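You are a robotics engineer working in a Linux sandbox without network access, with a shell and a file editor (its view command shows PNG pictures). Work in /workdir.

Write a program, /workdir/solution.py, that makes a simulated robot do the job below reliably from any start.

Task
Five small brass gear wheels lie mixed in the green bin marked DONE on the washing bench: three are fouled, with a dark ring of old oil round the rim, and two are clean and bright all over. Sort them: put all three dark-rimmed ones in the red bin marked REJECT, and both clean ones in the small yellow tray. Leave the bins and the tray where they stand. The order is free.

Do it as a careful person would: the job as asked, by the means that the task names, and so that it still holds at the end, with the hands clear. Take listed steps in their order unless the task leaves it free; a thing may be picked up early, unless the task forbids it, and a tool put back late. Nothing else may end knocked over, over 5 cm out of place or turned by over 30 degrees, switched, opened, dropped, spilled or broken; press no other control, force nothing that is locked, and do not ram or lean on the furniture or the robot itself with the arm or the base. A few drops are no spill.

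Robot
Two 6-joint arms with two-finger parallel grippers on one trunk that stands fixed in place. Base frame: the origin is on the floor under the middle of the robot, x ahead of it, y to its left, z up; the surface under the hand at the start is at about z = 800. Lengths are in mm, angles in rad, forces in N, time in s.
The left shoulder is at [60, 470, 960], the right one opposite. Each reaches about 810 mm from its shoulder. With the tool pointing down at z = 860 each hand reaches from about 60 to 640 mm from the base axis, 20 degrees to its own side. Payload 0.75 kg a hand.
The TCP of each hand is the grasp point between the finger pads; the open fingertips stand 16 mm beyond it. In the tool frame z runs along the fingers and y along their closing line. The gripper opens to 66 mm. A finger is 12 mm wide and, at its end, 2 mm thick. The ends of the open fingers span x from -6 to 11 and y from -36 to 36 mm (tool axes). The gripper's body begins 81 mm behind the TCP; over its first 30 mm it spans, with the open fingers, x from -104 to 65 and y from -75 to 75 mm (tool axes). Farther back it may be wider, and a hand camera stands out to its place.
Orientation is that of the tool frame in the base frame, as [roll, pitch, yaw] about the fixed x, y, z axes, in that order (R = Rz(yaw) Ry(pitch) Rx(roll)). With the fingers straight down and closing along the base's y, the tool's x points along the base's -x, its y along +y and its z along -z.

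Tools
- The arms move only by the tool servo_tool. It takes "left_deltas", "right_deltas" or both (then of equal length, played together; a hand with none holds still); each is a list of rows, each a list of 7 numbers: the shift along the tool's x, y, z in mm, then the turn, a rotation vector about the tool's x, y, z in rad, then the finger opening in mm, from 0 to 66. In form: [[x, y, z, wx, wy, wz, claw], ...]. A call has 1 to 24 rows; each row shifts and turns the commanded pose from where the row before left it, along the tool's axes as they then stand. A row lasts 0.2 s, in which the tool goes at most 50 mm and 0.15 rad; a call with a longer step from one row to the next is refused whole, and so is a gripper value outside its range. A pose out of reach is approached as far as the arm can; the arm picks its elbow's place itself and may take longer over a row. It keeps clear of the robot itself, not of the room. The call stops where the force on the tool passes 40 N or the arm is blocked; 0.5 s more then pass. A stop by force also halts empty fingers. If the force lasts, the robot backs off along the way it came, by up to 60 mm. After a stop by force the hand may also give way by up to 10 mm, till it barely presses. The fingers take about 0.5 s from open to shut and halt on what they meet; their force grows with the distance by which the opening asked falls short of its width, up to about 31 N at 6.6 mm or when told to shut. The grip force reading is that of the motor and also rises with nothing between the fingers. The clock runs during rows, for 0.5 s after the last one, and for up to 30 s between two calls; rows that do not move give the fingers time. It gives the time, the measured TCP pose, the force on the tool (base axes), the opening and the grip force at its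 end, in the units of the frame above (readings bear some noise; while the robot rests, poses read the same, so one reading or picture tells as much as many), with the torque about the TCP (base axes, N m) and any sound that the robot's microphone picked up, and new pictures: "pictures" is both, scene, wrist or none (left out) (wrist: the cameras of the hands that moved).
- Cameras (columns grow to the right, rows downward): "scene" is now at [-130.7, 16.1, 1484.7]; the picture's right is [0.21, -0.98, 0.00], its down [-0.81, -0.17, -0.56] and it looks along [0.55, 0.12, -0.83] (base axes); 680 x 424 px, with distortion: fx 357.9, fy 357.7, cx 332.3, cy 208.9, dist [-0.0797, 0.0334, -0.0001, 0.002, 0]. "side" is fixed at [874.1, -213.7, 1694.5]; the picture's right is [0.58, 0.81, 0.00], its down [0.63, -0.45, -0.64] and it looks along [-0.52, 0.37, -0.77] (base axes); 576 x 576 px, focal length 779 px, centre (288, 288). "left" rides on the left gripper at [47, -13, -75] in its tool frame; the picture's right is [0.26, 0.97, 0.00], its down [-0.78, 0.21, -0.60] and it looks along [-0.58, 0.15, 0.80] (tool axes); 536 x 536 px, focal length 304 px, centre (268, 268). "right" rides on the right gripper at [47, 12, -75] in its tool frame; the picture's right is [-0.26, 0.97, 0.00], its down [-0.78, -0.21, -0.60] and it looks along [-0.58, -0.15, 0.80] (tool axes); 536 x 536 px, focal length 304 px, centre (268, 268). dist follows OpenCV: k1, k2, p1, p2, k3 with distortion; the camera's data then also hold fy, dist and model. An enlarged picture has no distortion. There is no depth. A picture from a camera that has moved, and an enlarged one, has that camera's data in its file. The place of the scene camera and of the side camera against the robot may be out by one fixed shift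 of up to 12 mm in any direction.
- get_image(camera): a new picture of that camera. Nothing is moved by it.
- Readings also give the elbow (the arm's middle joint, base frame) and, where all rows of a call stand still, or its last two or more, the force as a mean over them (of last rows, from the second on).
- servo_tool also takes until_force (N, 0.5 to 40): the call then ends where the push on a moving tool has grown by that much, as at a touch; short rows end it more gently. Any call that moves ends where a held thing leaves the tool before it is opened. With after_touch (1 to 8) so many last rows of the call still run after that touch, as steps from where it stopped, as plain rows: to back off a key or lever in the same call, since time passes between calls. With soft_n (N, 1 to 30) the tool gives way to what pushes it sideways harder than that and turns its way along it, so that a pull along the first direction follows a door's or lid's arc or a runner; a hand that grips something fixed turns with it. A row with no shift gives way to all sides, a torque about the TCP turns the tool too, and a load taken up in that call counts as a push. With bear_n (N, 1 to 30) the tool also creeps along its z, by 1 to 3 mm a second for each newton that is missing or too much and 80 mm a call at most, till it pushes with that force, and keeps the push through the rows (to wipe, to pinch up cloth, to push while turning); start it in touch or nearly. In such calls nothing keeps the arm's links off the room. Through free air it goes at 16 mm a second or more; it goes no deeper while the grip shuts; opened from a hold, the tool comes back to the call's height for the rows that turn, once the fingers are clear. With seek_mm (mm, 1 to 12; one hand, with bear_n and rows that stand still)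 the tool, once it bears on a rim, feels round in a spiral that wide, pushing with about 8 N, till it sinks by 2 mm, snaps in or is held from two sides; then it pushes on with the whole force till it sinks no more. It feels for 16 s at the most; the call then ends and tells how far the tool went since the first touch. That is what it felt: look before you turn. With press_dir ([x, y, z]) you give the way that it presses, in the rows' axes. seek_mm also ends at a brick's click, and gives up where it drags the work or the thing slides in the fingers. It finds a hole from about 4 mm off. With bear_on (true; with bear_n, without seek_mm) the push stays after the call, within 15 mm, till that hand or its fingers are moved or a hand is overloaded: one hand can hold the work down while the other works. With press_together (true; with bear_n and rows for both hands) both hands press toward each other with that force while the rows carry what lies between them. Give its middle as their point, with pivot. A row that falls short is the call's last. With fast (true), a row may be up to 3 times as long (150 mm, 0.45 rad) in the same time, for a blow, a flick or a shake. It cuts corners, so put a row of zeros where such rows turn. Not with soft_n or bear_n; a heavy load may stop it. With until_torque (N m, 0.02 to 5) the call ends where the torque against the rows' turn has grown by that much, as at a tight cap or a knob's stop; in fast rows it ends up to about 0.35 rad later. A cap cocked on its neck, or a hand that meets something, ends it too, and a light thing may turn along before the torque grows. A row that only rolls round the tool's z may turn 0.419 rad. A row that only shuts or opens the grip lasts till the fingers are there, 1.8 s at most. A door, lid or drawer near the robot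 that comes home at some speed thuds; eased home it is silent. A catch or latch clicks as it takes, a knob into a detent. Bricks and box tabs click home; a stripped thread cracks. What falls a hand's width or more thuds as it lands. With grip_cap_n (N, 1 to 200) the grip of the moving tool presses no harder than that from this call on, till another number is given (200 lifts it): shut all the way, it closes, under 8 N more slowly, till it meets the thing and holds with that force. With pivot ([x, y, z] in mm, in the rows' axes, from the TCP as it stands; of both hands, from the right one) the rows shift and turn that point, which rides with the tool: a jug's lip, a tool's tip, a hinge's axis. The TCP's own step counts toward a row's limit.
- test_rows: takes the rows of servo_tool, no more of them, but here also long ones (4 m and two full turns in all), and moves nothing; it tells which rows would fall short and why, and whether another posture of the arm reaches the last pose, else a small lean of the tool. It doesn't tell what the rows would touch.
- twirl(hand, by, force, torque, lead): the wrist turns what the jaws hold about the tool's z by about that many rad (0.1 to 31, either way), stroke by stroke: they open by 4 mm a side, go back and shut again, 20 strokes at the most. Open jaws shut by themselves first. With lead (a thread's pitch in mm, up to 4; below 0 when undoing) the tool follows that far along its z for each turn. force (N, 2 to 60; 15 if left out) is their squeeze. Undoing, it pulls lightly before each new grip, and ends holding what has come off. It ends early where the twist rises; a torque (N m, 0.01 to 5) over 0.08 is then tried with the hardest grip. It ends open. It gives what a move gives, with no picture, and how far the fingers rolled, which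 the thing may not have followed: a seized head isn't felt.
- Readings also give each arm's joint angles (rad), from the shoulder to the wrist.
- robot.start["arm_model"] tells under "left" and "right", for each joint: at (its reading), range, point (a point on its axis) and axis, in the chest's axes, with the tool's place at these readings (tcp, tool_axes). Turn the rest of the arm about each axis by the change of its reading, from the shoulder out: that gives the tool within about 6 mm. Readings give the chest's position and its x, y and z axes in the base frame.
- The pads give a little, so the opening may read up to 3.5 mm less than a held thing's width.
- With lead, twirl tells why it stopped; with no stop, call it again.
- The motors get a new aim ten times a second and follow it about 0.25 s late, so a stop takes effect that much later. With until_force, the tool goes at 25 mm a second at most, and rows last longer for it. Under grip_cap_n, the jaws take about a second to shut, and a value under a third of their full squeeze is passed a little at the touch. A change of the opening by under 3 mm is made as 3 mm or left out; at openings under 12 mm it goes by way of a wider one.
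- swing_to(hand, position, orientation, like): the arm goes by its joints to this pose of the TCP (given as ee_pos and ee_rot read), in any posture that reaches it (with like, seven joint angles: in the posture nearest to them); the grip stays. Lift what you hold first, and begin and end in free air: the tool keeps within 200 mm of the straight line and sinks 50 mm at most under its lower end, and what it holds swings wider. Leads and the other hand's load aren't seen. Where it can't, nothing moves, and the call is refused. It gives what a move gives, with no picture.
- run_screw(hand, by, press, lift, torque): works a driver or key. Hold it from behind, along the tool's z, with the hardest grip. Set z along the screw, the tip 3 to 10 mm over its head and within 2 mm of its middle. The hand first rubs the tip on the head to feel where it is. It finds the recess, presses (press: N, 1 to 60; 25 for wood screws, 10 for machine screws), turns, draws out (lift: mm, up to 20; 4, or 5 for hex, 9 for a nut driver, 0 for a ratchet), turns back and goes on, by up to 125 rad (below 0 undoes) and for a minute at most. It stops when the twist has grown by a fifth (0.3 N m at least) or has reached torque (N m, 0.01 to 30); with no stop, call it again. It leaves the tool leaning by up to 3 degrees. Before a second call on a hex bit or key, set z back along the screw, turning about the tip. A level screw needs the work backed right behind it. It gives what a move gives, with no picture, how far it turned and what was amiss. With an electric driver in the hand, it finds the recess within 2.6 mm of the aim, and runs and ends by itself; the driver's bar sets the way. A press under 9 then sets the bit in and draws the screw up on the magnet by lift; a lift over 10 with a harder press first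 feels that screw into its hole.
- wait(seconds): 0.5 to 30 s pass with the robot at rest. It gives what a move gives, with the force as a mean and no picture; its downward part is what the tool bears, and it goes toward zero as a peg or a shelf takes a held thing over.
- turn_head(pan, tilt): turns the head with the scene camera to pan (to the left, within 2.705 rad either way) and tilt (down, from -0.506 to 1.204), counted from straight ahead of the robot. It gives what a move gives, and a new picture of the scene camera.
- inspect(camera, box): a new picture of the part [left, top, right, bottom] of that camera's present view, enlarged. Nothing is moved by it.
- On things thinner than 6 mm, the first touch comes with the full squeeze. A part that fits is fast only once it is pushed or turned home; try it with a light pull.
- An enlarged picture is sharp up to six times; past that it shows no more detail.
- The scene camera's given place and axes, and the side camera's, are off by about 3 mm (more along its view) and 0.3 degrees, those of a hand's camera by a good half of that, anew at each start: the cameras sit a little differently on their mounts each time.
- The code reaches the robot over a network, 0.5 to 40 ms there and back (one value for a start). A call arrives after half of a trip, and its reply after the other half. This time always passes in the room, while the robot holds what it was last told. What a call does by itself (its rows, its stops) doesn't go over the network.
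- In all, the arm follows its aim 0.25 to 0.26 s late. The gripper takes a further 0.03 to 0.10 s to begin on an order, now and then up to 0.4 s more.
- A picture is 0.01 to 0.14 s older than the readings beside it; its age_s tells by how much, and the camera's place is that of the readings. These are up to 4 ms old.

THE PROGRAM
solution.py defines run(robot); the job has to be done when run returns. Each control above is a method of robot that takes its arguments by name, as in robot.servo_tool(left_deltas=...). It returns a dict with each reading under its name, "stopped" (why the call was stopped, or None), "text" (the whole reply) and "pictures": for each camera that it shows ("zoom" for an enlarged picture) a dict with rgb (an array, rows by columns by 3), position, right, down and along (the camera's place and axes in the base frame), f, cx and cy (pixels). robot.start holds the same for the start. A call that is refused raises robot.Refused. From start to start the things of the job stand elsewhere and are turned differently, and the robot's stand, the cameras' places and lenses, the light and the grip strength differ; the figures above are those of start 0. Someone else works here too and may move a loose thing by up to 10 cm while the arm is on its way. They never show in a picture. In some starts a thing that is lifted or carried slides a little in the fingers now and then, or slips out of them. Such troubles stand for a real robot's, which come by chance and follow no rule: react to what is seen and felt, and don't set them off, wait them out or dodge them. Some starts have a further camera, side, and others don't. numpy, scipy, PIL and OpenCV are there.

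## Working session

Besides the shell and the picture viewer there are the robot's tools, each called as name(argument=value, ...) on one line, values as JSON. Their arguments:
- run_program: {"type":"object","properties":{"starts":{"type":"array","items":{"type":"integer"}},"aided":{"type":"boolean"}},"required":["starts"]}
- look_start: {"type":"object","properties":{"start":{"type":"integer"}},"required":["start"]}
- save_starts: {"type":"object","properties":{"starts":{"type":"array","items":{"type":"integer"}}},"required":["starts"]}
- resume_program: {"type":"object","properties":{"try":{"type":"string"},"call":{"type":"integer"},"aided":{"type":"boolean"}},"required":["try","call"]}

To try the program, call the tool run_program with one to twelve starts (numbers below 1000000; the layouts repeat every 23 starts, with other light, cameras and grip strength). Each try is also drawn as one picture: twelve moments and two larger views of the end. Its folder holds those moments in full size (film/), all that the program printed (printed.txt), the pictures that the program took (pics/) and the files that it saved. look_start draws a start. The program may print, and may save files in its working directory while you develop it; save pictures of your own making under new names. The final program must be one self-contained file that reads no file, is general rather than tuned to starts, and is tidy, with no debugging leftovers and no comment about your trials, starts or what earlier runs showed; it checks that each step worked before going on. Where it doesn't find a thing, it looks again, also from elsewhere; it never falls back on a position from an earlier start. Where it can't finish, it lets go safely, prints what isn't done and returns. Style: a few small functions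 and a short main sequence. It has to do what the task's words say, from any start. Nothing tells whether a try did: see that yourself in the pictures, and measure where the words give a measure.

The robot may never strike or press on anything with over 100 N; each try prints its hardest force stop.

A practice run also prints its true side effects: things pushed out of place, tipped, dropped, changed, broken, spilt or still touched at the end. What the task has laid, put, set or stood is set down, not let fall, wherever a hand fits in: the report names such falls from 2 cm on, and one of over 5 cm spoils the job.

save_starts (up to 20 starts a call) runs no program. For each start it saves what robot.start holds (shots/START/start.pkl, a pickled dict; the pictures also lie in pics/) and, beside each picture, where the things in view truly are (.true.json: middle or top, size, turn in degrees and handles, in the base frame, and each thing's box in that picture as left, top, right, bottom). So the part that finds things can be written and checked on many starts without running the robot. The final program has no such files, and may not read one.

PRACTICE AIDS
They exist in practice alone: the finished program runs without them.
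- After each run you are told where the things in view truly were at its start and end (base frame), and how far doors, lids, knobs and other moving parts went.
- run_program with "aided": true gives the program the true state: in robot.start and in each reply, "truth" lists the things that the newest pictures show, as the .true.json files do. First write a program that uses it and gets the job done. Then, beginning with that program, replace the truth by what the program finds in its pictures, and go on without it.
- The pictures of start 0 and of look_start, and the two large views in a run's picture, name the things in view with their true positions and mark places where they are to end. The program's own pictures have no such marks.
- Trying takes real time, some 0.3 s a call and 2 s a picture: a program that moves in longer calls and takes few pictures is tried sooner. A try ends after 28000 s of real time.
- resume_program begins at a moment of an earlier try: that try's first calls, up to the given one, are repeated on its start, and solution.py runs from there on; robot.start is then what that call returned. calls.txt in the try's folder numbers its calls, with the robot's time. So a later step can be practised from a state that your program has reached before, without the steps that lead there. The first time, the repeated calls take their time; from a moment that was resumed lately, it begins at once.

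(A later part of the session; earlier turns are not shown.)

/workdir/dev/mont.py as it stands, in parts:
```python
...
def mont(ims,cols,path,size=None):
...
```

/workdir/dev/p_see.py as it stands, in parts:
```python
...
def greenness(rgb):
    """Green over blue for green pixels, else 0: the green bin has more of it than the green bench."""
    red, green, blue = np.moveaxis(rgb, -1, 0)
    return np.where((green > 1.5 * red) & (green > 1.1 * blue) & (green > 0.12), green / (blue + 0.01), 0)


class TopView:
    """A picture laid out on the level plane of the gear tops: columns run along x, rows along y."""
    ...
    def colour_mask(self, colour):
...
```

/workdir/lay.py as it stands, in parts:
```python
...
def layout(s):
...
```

```bash
cd /workdir; ls; ls dev runs; cat dev/p_see.py
```

```text
dev
lay.py
ov.py
pics
runs
shots
solution.py
start0
summ.py
dev:
base.py
col.py
e1.py
e2.py
kin.py
mont.py
p_see.py
pnp.py
t_box.py
t_g.py

runs:
003_start0
004_start0
004_start1
004_start4
004_start8
"""Sorts five brass gears out of the green bin: fouled ones to the red bin, clean ones to the yellow tray."""
from dataclasses import dataclass, field

import cv2
import numpy as np
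from scipy.spatial.transform import Rotation

BENCH_Z = 800.0
GEAR_RADIUS, HUB_RADIUS, GEAR_HEIGHT, TEETH = 17.5, 11.0, 16.0, 16
GEAR_TOP_Z = BENCH_Z + 19.0
HOME = {"fouled": "red", "clean": "yellow"}
COUNT = {"fouled": 3, "clean": 2}


def spin(angle):
    return np.array([[np.cos(angle), -np.sin(angle)], [np.sin(angle), np.cos(angle)]])


# ---------------------------------------------------------------- the things on the bench

@dataclass(eq=False)
class Gear:
    kind: str
    xy: np.ndarray


@dataclass(eq=False)
class Box:
    """An open bin or tray; its front wall, at the local -y end, may be lower than the others."""
    colour: str
    width: float
    length: float
    height: float
    front: float
    wall: float
    xy: np.ndarray = None
    yaw: float = 0.0
    contents: list = field(default_factory=list)

    def local(self, xy):
        return (xy - self.xy) @ spin(self.yaw)

    def world(self, xy):
        return xy @ spin(self.yaw).T + self.xy

    def holds(self, xy, margin=0.0):
        return np.all(np.abs(self.local(xy)) < np.array([self.width, self.length]) / 2 - margin, axis=-1)

    def corners(self):
        end, slope = self.length / 2, self.height - self.front
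        side = [(end, 0), (end, self.height), (slope - end, self.height), (-end, self.front), (-end, 0)]
        return np.array([(s * self.width / 2, y, BENCH_Z + z) for s in (-1, 1) for y, z in side])

    def clearance(self, points):
        """How far each point stays beside or above the nearest wall."""
        x, y = np.moveaxis(self.local(points[..., :2]), -1, 0)
        z = points[..., 2] - BENCH_Z
        across, along = np.abs(x) - self.width / 2, np.abs(y) - self.length / 2
        side_top = np.minimum(self.height, self.front + np.maximum(y + self.length / 2, 0))
        end_top = np.where(y > 0, self.height, self.front)
        sides = np.maximum(np.maximum(np.abs(across) - self.wall, along), z - side_top)
        ends = np.maximum(np.maximum(np.abs(along) - self.wall, across), z - end_top)
        return np.minimum(sides, ends)


def known_boxes():
    return {"green": Box("green", 200, 260, 90, 45, 4), "red": Box("red", 140, 200, 70, 35, 4),
            "yellow": Box("yellow", 110, 110, 40, 40, 3)}


# ---------------------------------------------------------------- seeing

def project(picture, points):
    """Pixel coordinates of points in the base frame; far outside the picture for those behind the camera."""
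    offset = points - picture["position"]
    depth = np.maximum(offset @ picture["along"], 1e-3)
    x, y = (np.clip(offset @ picture[axis] / depth, -2, 2) for axis in ("right", "down"))
    k1, k2, p1, p2, k3 = picture.get("dist", np.zeros(5))
    r2 = np.minimum(x * x + y * y, 2.5)
    gain = 1 + r2 * (k1 + r2 * (k2 + r2 * k3))
    u = x * gain + 2 * p1 * x * y + p2 * (r2 + 2 * x * x)
    v = y * gain + p1 * (r2 + 2 * y * y) + 2 * p2 * x * y
    return np.stack([picture["cx"] + picture["f"] * u, picture["cy"] + picture.get("fy", picture["f"]) * v], -1)


def greenness(rgb):
    """Green over blue for green pixels, else 0: the green bin has more of it than the green bench."""
    red, green, blue = np.moveaxis(rgb, -1, 0)
    return np.where((green > 1.5 * red) & (green > 1.1 * blue) & (green > 0.12), green / (blue + 0.01), 0)


class TopView:
    """A picture laid out on the level plane of the gear tops: columns run along x, rows along y."""

    def __init__(self, picture, centre, half_size, step):
        self.eye, self.step = np.asarray(picture["position"]), step
        self.origin = np.asarray(centre, float) - half_size
        columns, rows = (2 * np.broadcast_to(half_size, 2) / step).astype(int) + 1
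        x, y = np.meshgrid(self.origin[0] + step * np.arange(columns), self.origin[1] + step * np.arange(rows))
        uv = (project(picture, np.stack([x, y, np.full_like(x, GEAR_TOP_Z)], -1)) - 0.5).astype(np.float32)
        source = cv2.GaussianBlur(picture["rgb"].astype(np.float32) / 255, (0, 0), 0.7)
        self.rgb = cv2.remap(source, uv[..., 0], uv[..., 1], cv2.INTER_LINEAR)
        self.hue, self.saturation, self.value = cv2.split(cv2.cvtColor(self.rgb, cv2.COLOR_RGB2HSV))
        greens = greenness(source[::4, ::4])
        self.bench_green = np.percentile(greens[greens > 0], 35) if greens.any() else 1.3

    def cells(self, points):
        """Where points above or below the plane appear in this view."""
        scale = (GEAR_TOP_Z - self.eye[2]) / np.minimum(points[:, 2:] - self.eye[2], -10)
        return (self.eye[:2] + (points[:, :2] - self.eye[:2]) * scale - self.origin) / self.step

    def colour_mask(self, colour):
        hue, saturation, lit = self.hue, self.saturation, self.value > 0.12
        if colour == "red":
            return lit & ((hue < 16) | (hue > 335)) & (saturation > 0.35)
        if colour == "yellow":
            return lit & (hue > 30) & (hue < 64) & (saturation > 0.45)
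        return greenness(self.rgb) > 1.17 * min(self.bench_green, 1.55)


def fit_box(view, box, guess, search):
    """Lays the box's outline over its colour, within `search` of the guess.

    Returns (x, y, yaw), the part of the outline seen in that colour, and the part of what is seen that disagrees.
    Dark grey and unseen places count neither way, since the robot may be hiding the box there.
    """
    mask = view.colour_mask(box.colour)
    hidden = (view.value < 0.12) | ((view.saturation < 0.3) & (view.value < 0.45)) | ((view.hue > 30) & (view.hue < 100))
    weight = np.where(mask, 1, np.where(hidden, 0, np.where(view.saturation < 0.3, -0.3, -1))).astype(np.float32)
    corners = box.corners()

    def outline(pose):
        points = np.c_[corners[:, :2] @ spin(pose[2]).T + pose[:2], corners[:, 2]]
        return cv2.convexHull((view.cells(points) * 16).astype(np.int32))

    def inside(pose):
        return cv2.fillConvexPoly(np.zeros(mask.shape, np.uint8), outline(pose), 1, shift=4)

    def score(pose):
        change = pose - guess
        return float(np.vdot(weight, inside(pose))) * view.step ** 2 - 0.05 * (change[:2] @ change[:2]) + 20 * np.cos(change[2])

    def climb(pose, stride):
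        best = score(pose)
        moves = np.array([(x, y, a / 90) for x in (-1, 0, 1) for y in (-1, 0, 1) for a in (-1, 0, 1)])
        while stride > 0.7:
            scores = [score(pose + stride * move) for move in moves]
            if max(scores) > best:
                pose, best = pose + stride * moves[np.argmax(scores)], max(scores)
            else:
                stride /= 2
        return best, pose

    shifts = np.linspace(-search, search, 2 * int(search / 25) + 1) if search >= 25 else [0]
    turns = np.radians(np.arange(0, 90 if box.width == box.length else 360, 30) - 30) if search >= 25 else [0]
    seeds = [max((guess + (x, y, turn) for x in shifts for y in shifts), key=score) for turn in turns]
    _, pose = max((climb(seed, 12.0) for seed in sorted(seeds, key=score)[-6:]), key=lambda result: result[0])
    covered = inside(pose) > 0
    near = cv2.dilate(covered.astype(np.uint8), np.ones((int(60 / view.step),) * 2)) > 0
    right = (mask & covered).sum()
    wrong = (covered & (weight == -1)).sum() + (mask & near & ~covered).sum()
    return pose, right / max(cv2.contourArea(outline(pose)) / 256, 1), wrong / max(right + wrong, 1)


def find_box(picture, box):
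    """Searches the whole bench in one picture; returns what fit_box gives for the best patch of colour, or None."""
    view = TopView(picture, (460, 0), np.array([300, 760]), 4.0)
    mask = cv2.morphologyEx(view.colour_mask(box.colour).astype(np.uint8), cv2.MORPH_OPEN, np.ones((3, 3)))
    _, _, stats, centres = cv2.connectedComponentsWithStats(mask)
    fits = []
    for i in 1 + np.argsort(-stats[1:, cv2.CC_STAT_AREA])[:3]:
        if stats[i, cv2.CC_STAT_AREA] * view.step ** 2 > 0.2 * box.width * box.length:
            centre = view.origin + centres[i] * view.step
            close = TopView(picture, centre, box.length + 40, 2.0)
            fits.append(fit_box(close, box, np.r_[centre, 0], 50))
    return max(fits, key=lambda fit: fit[1] - 2 * fit[2], default=None)


def ring_mean(view, image, inner, outer, wave=0):
    """The mean of an image over a ring round every point; with `wave`, the strength of so many teeth on it."""
    axis = view.step * np.arange(-int(outer / view.step) - 1, int(outer / view.step) + 2)
    radius, angle = np.hypot(*np.meshgrid(axis, axis)), np.arctan2(*np.meshgrid(axis, axis))
    ring = np.clip(np.minimum(radius - inner if inner else 9, outer - radius) / view.step + 0.5, 0, 1)
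    ring /= ring.sum()
    image = image.astype(np.float32)
    if not wave:
        return cv2.filter2D(image, -1, ring)
    return np.hypot(*(cv2.filter2D(image, -1, ring * part(wave * angle)) for part in (np.cos, np.sin)))


def find_gears(picture, centre, half_size):
    """A fouled gear is a brass hub in a dark ring; a clean one is brass right out to its teeth."""
    view = TopView(picture, centre, half_size + 25, 0.75)
    red, green, blue = cv2.split(view.rgb)
    yellowness = (np.minimum(red, green) - blue) / (view.value + 0.08)
    brass = np.clip(np.maximum((yellowness - 0.08) / 0.1, (np.minimum(red, green) - 0.88) / 0.08), 0, 1)
    brass *= (red > 0.85 * green) & (green > 0.55 * red)
    grey = (view.saturation < 0.35) | (view.value < 0.1)

    hub, ring = ring_mean(view, brass, 0, HUB_RADIUS), ring_mean(view, brass, HUB_RADIUS, 15)
    dimmer = ring_mean(view, view.value, 13, 16) < 0.8 * ring_mean(view, view.value, 0, 9)
    fouled = (hub - ring) * (dimmer & (ring_mean(view, grey, 13, 16) > 0.55))
    face = ring_mean(view, brass, 0, 16)
    clean = (face - ring_mean(view, brass, 17, 22)) * (ring_mean(view, brass, 11, 14.5) > 0.8)

    gears = []
    for kind, response in (("fouled", fouled), ("clean", clean)):
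        while response.max() > 0.6:
            row, column = np.unravel_index(response.argmax(), response.shape)
            gears.append(Gear(kind, view.origin + view.step * np.array([column, row])))
            gears[-1].score = response.max()
            cv2.circle(response, (int(column), int(row)), int(25 / view.step), 0, -1)
    return gears
```

```bash
cd /workdir; cat dev/base.py; echo ------; cat dev/e2.py; echo ------; cat dev/kin.py; echo ------; cat lay.py; echo -----; cat dev/t_box.py; echo ----; cat dev/mont.py; cat summ.py
```

```text
import pickle, time
import numpy as np
from scipy.spatial.transform import Rotation as Rot
np.set_printoptions(precision=1, suppress=True)
DOWN = np.diag([-1., 1., -1.])
LOG = []
def rec(tag, r, **k):
    LOG.append(dict(tag=tag, r=r, **k))
def dump():
    pickle.dump(LOG, open('log.pkl', 'wb'))
def pose(r, h):
    return np.array(r[h + '_ee_pos']), Rot.from_euler('xyz', r[h + '_ee_rot']).as_matrix()
def rows_between(p0, R0, p1, R1, grip, step=30, turn=0.12):
    w = Rot.from_matrix(R0.T @ R1).as_rotvec()
    n = int(max(1, np.ceil(np.linalg.norm(p1 - p0) / step), np.ceil(np.linalg.norm(w) / turn)))
    rows = []
    for i in range(n):
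        R = R0 @ Rot.from_rotvec(w * i / n).as_matrix()
        rows.append([*map(float, R.T @ (p1 - p0) / n), *map(float, w / n), float(grip)])
    return rows
class Arm:
    def __init__(s, robot, h):
        s.robot, s.h = robot, h
        s.p, s.R = pose(robot.start, h)
    def go(s, p, R, grip=66, pictures='none', tag='', step=30, **k):
        p = np.array(p, float)
        rows = rows_between(s.p, s.R, p, R, grip, step)
        while rows:
            r = s.robot.servo_tool(**{s.h + '_deltas': rows[:24]}, pictures=pictures if len(rows) <= 24 else 'none', **k)
            rows = rows[24:]
        s.p, s.R = p, R
        q, Q = pose(r, s.h)
        print(tag, s.h, 't', r['t'], 'cmd', p, 'err', q - p, 'rot err', np.degrees(Rot.from_matrix(Q @ R.T).as_rotvec()), 'F', r[s.h + '_contact_force'], 'w', r[s.h + '_gripper_width'], r[s.h + '_grasp_force'], r['stopped'])
        rec(tag, r, p=p, R=R, h=s.h)
        return r
def ori(yaw=0, tilt=0, az=0):
    a = np.radians(az)
    return Rot.from_rotvec(np.radians(tilt) * np.array([np.sin(a), -np.cos(a), 0])).as_matrix() @ Rot.from_euler('z', yaw, degrees=True).as_matrix() @ DOWN
def proj(c, P):
    P = np.asarray(P, float) - c['position']
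    x, y, z = P @ c['right'], P @ c['down'], P @ c['along']
    x, y = x / z, y / z
    if 'dist' in c:
        k1, k2, p1, p2, k3 = c['dist']; r = x * x + y * y; g = 1 + k1 * r + k2 * r * r + k3 * r ** 3
        x, y = x * g + 2 * p1 * x * y + p2 * (r + 2 * x * x), y * g + p1 * (r + 2 * y * y) + 2 * p2 * x * y
    return np.stack([c['cx'] + c['f'] * x, c['cy'] + c.get('fy', c['f']) * y], -1)
------
def run(robot):
    rec('start', robot.start)
    T = robot.start['truth']
    G = [t for t in T if t['name'] == 'parts bin' and t['size'][0] == 200][0]['centre']
    gears = sorted([t['centre'] for t in T if 'pinion' in t['name']])
    A = {h: Arm(robot, h) for h in ('left', 'right')}
    h, o, sg = ('left', 'right', 1) if G[1] > 0 else ('right', 'left', -1)
    A[o].go([300, -sg * 450, 1100], ori(), tag='park')
    a = A[h]
    if abs(G[1] - 131) < 1:
        c = robot.start['pictures']['scene']
        p = np.array([330, 150, 1030.])
        v = p + [0, 0, 60] - c['position']; v /= np.linalg.norm(v)
        z = np.array([0, 0, -1.]); z -= v * (v @ z); z /= np.linalg.norm(z)
        z = np.cross(v, [0, 0, 1.]); z /= np.linalg.norm(z)
        for ax in (v, np.cross(z, v)):
            x = -ax
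            R = np.stack([x, np.cross(z, x), z], 1)
            for grip in (66, 36):
                a.go(p, R, grip, tag='shape')
                r = a.go(p, R, grip, tag='shape')
                u, w = proj(c, p - 70 * z); d = 170 * c['f'] / np.linalg.norm(p - c['position'])
                rec('zoom', robot.inspect(camera='scene', box=[int(u - d), int(max(0, w - d * .62)), int(u + d), int(w + d * .62)]), pose=pose(r, h))
        a.go([330, 150, 1050], ori(), tag='shape')
    S = np.array([60, sg * 470.])
    for g, yaw, tilt in ((gears[2], 0, 0), (gears[0], 60 * sg, 10), (gears[4], -60 * sg, 20), (gears[3], -150 * sg, 15)):
        g = np.array(g)
        az = np.degrees(np.arctan2(*(g[:2] - S)[::-1]))
        R = ori(yaw, tilt, az)
        a.go(np.r_[a.p[:2], 990], a.R, 52, tag='lift')
        for d in (170, 110, 60):
            a.go(g + [0, 0, d] - [d * .15, 0, 0], R, 52, 'wrist', 'view')
    a.go(np.r_[a.p[:2], 990], a.R, 52, tag='lift')
    dump()
------
import numpy as np, pickle
from scipy.spatial.transform import Rotation as Rot
from scipy.optimize import least_squares
def fk(m,q):
    p=np.array(m['tcp'],float); R=np.array(m['tool_axes'],float).T
    for i in range(6,-1,-1):
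        if i==2: continue
        a=np.array(m['axis'][i]); a/=np.linalg.norm(a); o=np.array(m['point'][i])
        T=Rot.from_rotvec(a*(q[i]-m['at'][i])).as_matrix()
        p=o+T@(p-o); R=T@R
    return p+[0,0,960],R
def ik(m,p,R,q0):
    def f(q):
        a,B=fk(m,q); return np.r_[a-p,200*Rot.from_matrix(B@R.T).as_rotvec(),q[2]]
    return least_squares(f,q0).x
------
import numpy as np
from summ import things
def layout(s):
    L={}
    for ss in (s%23,s%23+23):
        if ss>39: continue
        for k,t in things(ss).items():
            if 'top' in t: continue
            if k[0] in('parts bin','kit tray'):
                L[{110:'Y',140:'R',200:'G'}[int(t['size'][0])]]=(k[1][0],k[1][1],t['yaw'])
            if 'power switch' in k[0] and 'ultra' in k[0]: L['off']=(k[1][0]-686,k[1][1]-80)
            if k[0]=='wash button': L['off']=(k[1][0]-692,k[1][1]-195)
            if k[0]=='drying cabinet door': L['off']=(k[1][0]-628,k[1][1]+311)
    G=L['G']
    L['gears']=[(c,G[0]+a,G[1]+b) for c,a,b in [('b', -50, -30), ('b', 50, 30), ('o', -50, 30), ('o', 0, 0), ('o', 50, -30)]]
    return L
if __name__=='__main__':
  for s in range(23):
    L=layout(s)
    d=lambda p:'%3d/%3d'%(np.hypot(p[0]-60,p[1]-470),np.hypot(p[0]-60,p[1]+470))
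    print('%2d'%s,L.get('off'),'G',L['G'][:2],'| Y',d(L['Y']),'b',[d(g[1:]) for g in L['gears'][:2]],'| R',d(L['R']),'o',[d(g[1:]) for g in L['gears'][2:]])
-----
import sys,pickle,time; sys.path[:0]=['/workdir/dev','/workdir']
from p_see import *
from lay import layout
np.set_printoptions(precision=0,suppress=True)
cam=sys.argv[1]
for s in range(int(sys.argv[2]),int(sys.argv[3])):
    st=pickle.load(open(f'shots/{s}/start.pkl','rb')); L=layout(s); o=[]; t=time.time()
    if cam not in st['pictures']: continue
    for k,b in zip('GRY',known_boxes().values()):
        f=find_box(st['pictures'][cam],b)
        if f is None: o.append(k+' none'); continue
        per=90 if k=='Y' else 360
        o.append('%s %3.0f %3.0f %4.0f° %.2f %.2f'%(k,*(f[0][:2]-L[k][:2]),(np.degrees(f[0][2])-L[k][2]+per/2)%per-per/2,f[1],f[2]))
    print('%2d'%s,' | '.join(o),'%.1fs'%(time.time()-t))
----
import cv2,numpy as np
def mont(ims,cols,path,size=None):
    if size: ims=[cv2.resize(i,size,interpolation=cv2.INTER_AREA) for i in ims]
    h=max(i.shape[0] for i in ims); w=max(i.shape[1] for i in ims)
    rows=(len(ims)+cols-1)//cols
    M=np.zeros((rows*h,cols*w,3),np.uint8)
    for k,i in enumerate(ims):
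        M[k//cols*h:k//cols*h+i.shape[0],k%cols*w:k%cols*w+i.shape[1]]=i
    cv2.imwrite(path,M[:,:,::-1])
import json,pickle,glob,numpy as np
def things(s):
    th={}
    for f in glob.glob(f'shots/{s}/pics/*.true.json'):
        for t in json.load(open(f))['things']:
            th[(t['name'],tuple(t.get('centre',t.get('top'))))]=t
    return th
if __name__=='__main__':
  for s in range(40):
    th=things(s)
    st=pickle.load(open(f'shots/{s}/start.pkl','rb'))
    o=[]
    for k in sorted(th):
        t=th[k]
        if 'top' in t: continue
        if k[0] in('parts bin','kit tray'): o.append(f"{ {110:'Y',140:'R',200:'G'}[int(t['size'][0])]}{[int(v) for v in k[1]]}@{t['yaw']:.0f}")
    g=[(k[0][0],int(k[1][0]),int(k[1][1])) for k in sorted(th) if 'pinion' in k[0]]
    print(s,'side' in st['pictures'],st.get('head pan, tilt'), np.round(st['pictures']['scene']['position']),st['pictures']['scene']['f'],st['pictures']['scene']['rgb'].shape,sorted(o),len(g))
```

View /workdir/start0/pics/000_scene.png

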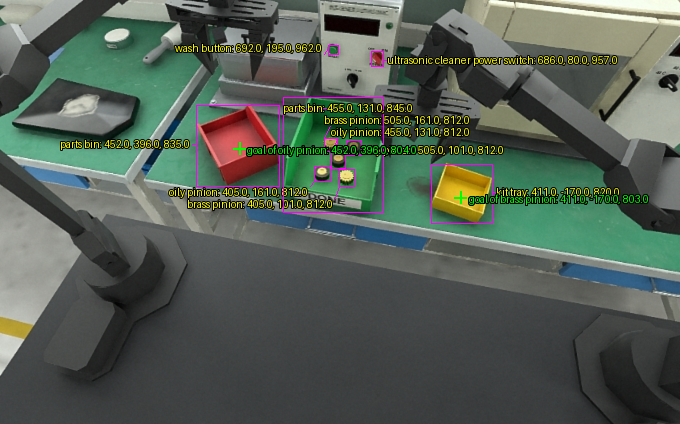

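```bash
cd /workdir; python3 lay.py; python3 dev/t_box.py scene 0 12; cat dev/t_g.py; python3 - <<'E'
import pickle
L=pickle.load(open('runs/003_start0/log.pkl','rb'))
for i,e in enumerate(L): print(i,e['tag'],list(e['r'].get('pictures',{}).keys()), e.get('p'))
print(L[0]['r']['truth'][:3])
E
```

```text
 0 (0.0, 0.0) G (455.0, 131.0) | Y 729/461 b ['505/667', '541/772'] | R 398/950 o ['463/719', '520/719', '578/723']
 1 (0.0, 0.0) G (455.0, -88.0) | Y 905/468 b ['681/492', '690/606'] | R 436/708 o ['630/537', '683/549', '737/567']
 2 (50.0, 0.0) G (505.0, 138.0) | Y 750/656 b ['535/700', '579/807'] | R 409/913 o ['497/750', '555/753', '613/760']
 3 (50.0, 0.0) G (505.0, 141.0) | Y 714/513 b ['533/702', '578/809'] | R 446/1023 o ['495/752', '553/755', '611/763']
 4 (0.0, 50.0) G (455.0, -163.0) | Y 907/392 b ['747/442', '749/558'] | R 551/617 o ['694/482', '746/500', '798/524']
 5 (50.0, 50.0) G (505.0, 183.0) | Y 668/550 b ['506/737', '557/843'] | R 439/1000 o ['471/788', '529/790', '587/795']
 6 (0.0, 50.0) G (455.0, 161.0) | Y 658/553 b ['483/692', '525/796'] | R 355/979 o ['443/745', '501/744', '559/747']
 7 (50.0, -50.0) G (505.0, -197.0) | Y 981/403 b ['801/463', '806/580'] | R 586/655 o ['749/497', '801/522', '854/551']
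 8 (0.0, 0.0) G (455.0, 116.0) | Y 647/481 b ['516/654', '550/759'] | R 429/947 o ['473/706', '530/706', '587/712']
 9 (-50.0, 50.0) G (405.0, 160.0) | Y 629/555 b ['450/668', '484/769'] | R 314/970 o ['406/722', '463/718', '521/718']
10 (50.0, -50.0) G (505.0, 11.0) | Y 811/480 b ['628/599', '655/711'] | R 438/805 o ['583/645', '639/655', '695/669']
11 (-50.0, 0.0) G (405.0, 91.0) | Y 738/518 b ['504/607', '527/710'] | R 380/945 o ['456/660', '512/658', '568/661']
12 (0.0, 0.0) G (455.0, 154.0) | Y 600/520 b ['488/686', '528/791'] | R 358/935 o ['448/739', '505/738', '563/742']
13 (50.0, 50.0) G (505.0, -64.0) | Y 936/482 b ['688/545', '706/659'] | R 481/782 o ['640/588', '695/602', '750/621']
14 (0.0, 0.0) G (455.0, 163.0) | Y 600/518 b ['482/694', '524/798'] | R 416/996 o ['442/747', '500/746', '558/749']
15 (0.0, 0.0) G (455.0, -151.0) | Y 963/393 b ['736/450', '739/565'] | R 496/669 o ['684/490', '735/507', '788/530']
16 (0.0, -50.0) G (455.0, -214.0) | Y 1073/443 b ['792/412', '791/528'] | R 522/640 o ['739/448', '789/470', '841/499']
17 (0.0, -50.0) G (455.0, -218.0) | Y 1033/456 b ['796/410', '794/526'] | R 556/642 o ['742/445', '793/468', '844/497']
18 (50.0, 0.0) G (505.0, -102.0) | Y 965/464 b ['720/519', '734/635'] | R 489/722 o ['670/560', '724/577', '779/599']
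19 (-50.0, 0.0) G (405.0, -201.0) | Y 1041/412 b ['760/379', '752/495'] | R 565/590 o ['705/420', '754/437', '804/461']
20 (0.0, 0.0) G (455.0, 62.0) | Y 723/476 b ['557/609', '583/716'] | R 446/866 o ['511/659', '567/662', '624/670']
21 (-50.0, 50.0) G (405.0, -88.0) | Y 833/435 b ['657/459', '659/570'] | R 437/707 o ['604/506', '656/514', '708/529']
22 (0.0, 0.0) G (455.0, 129.0) | Y 724/646 b ['506/665', '542/770'] | R 357/897 o ['464/717', '521/717', '579/722']
 0 G   6  -4    0° 0.84 0.05 | R   7  -5    0° 0.98 0.02 | Y   9  -5   -1° 0.99 0.00 0.3s
 1 G  11 -10   -1° 0.83 0.05 | R  10  -5    1° 0.99 0.01 | Y  11  -7   -2° 1.00 0.02 0.3s
 2 G  14  -9   -1° 0.79 0.05 | R  17  -8    1° 0.95 0.04 | Y  14 -13   -2° 0.49 0.00 0.3s
 3 G -11  -4   -1° 0.83 0.05 | R  -6  -3   -1° 0.95 0.02 | Y -10  -1   -1° 0.96 0.00 0.3s
 4 G  46  -6    2° 0.86 0.06 | R  14  -0    0° 1.00 0.05 | Y  17  -5   -2° 0.93 0.02 0.3s
 5 G  -3   3   -0° 0.81 0.05 | R  -1   6    2° 0.95 0.03 | Y   2   3   -0° 0.92 0.00 0.3s
 6 G   7  -5   -0° 0.90 0.03 | R   4  -3    0° 1.00 0.02 | Y   6  -5    0° 1.01 0.00 0.4s
 7 G  18  -2    1° 0.88 0.05 | R  15   2   -1° 0.93 0.03 | Y  18  -5    1° 1.03 0.01 0.3s
 8 G   8   4   -0° 0.87 0.05 | R  11   6   -0° 0.99 0.03 | Y   9   4    0° 1.02 0.00 0.3s
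 9 G   4  -1   -0° 0.87 0.03 | R   5  -3   -0° 0.98 0.02 | Y   4  -1    1° 1.01 0.01 0.3s
10 G  -6  -7   -0° 0.83 0.06 | R  -4  -5    1° 1.00 0.01 | Y  -5  -6   -0° 1.00 0.00 0.3s
11 G -13   5    0° 0.85 0.06 | R -10   2    0° 0.96 0.02 | Y  -9   4   -1° 0.93 0.02 0.3s
import sys,pickle,time; sys.path[:0]=['/workdir/dev','/workdir']
from p_see import *
from lay import layout
from mont import mont
ims=[]
for s in (2,7,12,26,28,37):
    st=pickle.load(open(f'shots/{s}/start.pkl','rb')); L=layout(s)
    v=TopView(st['pictures']['scene'],L['G'][:2],300,2.)
    g=lambda a:np.repeat(np.clip(a*255,0,255).astype(np.uint8)[...,None],3,2)
    ims+=[(v.rgb*255).astype(np.uint8),g((v.hue-120)/45),g(v.colour_mask('green')*1.)]
mont(ims,6,'pics/a.png')
0 start ['scene', 'right', 'left', 'side'] None
1 still [] [ 315.6  275.1 1149.6]
2 still [] [ 315.6  275.1 1149.6]
3 still [] [ 315.6  275.1 1149.6]
4 park [] [ 300. -400. 1100.]
5 down ['left'] [ 420.  131. 1050.]
6 down ['left'] [ 420.  131. 1000.]
7 down ['left'] [420. 131. 960.]
8 down ['left'] [420. 131. 920.]
9 down ['left'] [420. 131. 890.]
10 still ['left'] [420. 131. 890.]
11 still ['left'] [420. 131. 890.]
12 down ['left'] [405. 161. 860.]
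13 up ['left'] [405. 161. 920.]
14 fw ['left'] [455. 131. 920.]
15 back ['left'] [400. 131. 920.]
16 up ['left'] [ 400.  131. 1000.]
17 shape ['left'] [ 380.  200. 1000.]
18 zoom ['zoom'] None
19 zoom ['zoom'] None
20 shape ['left'] [ 380.  200. 1000.]
21 zoom ['zoom'] None
22 zoom ['zoom'] None
23 shape ['left'] [ 380.  200. 1000.]
24 zoom ['zoom'] None
25 zoom ['zoom'] None
26 shape ['left'] [ 380.  200. 1000.]
27 zoom ['zoom'] None
28 zoom ['zoom'] None
29 shape ['left'] [ 380.  200. 1000.]
30 zoom ['zoom'] None
31 zoom ['zoom'] None
32 shape ['left'] [ 380.  200. 1000.]
33 zoom ['zoom'] None
34 zoom ['zoom'] None
35 park [] [ 250.  400. 1150.]
36 zoombin ['zoom'] None
37 zoombin ['zoom'] None
38 zoombin ['zoom'] None
39 zoombin ['zoom'] None
40 park [] [ 250.  400. 1150.]
41 zoombin ['zoom'] None
42 zoombin ['zoom'] None
43 zoombin ['zoom'] None
44 zoombin ['zoom'] None
[{'name': 'oily pinion', 'centre': [455.0, 131.0, 812.0], 'size': [35.0, 35.0, 16.0], 'yaw': 90.0, 'tilt': 0, 'foot_top_z': [804.0, 820.0]}, {'name': 'inspection reject bin', 'top': [452.0, 396.0, 804.0], 'size': [124.0, 184.0], 'yaw': 132.0}, {'name': 'oily pinion', 'centre': [405.0, 161.0, 812.0], 'size': [35.0, 35.0, 16.0], 'yaw': 90.0, 'tilt': 0, 'foot_top_z': [804.0, 820.0]}]
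```

```bash
cd /workdir; cat > dev/t_g.py <<'E'
import sys,pickle,time; sys.path[:0]=['/workdir/dev','/workdir']
from p_see import *
from lay import layout
from mont import mont
ims=[]
for s in map(int,sys.argv[1:]):
    st=pickle.load(open(f'shots/{s}/start.pkl','rb')); L=layout(s)
    v=TopView(st['pictures']['scene'],L['G'][:2],300,1.5)
    g=lambda a:np.repeat(np.clip(a*255,0,255).astype(np.uint8)[...,None],3,2)
    ims+=[(v.rgb*255).astype(np.uint8),g((greenness(v.rgb)-1)/1.5),g(v.colour_mask('green')*1.)]
    print(v.bench_green)
mont(ims,3,'pics/a.png')
E
python3 dev/t_g.py 4 27
```

```text
1.2026917
1.2433631
```

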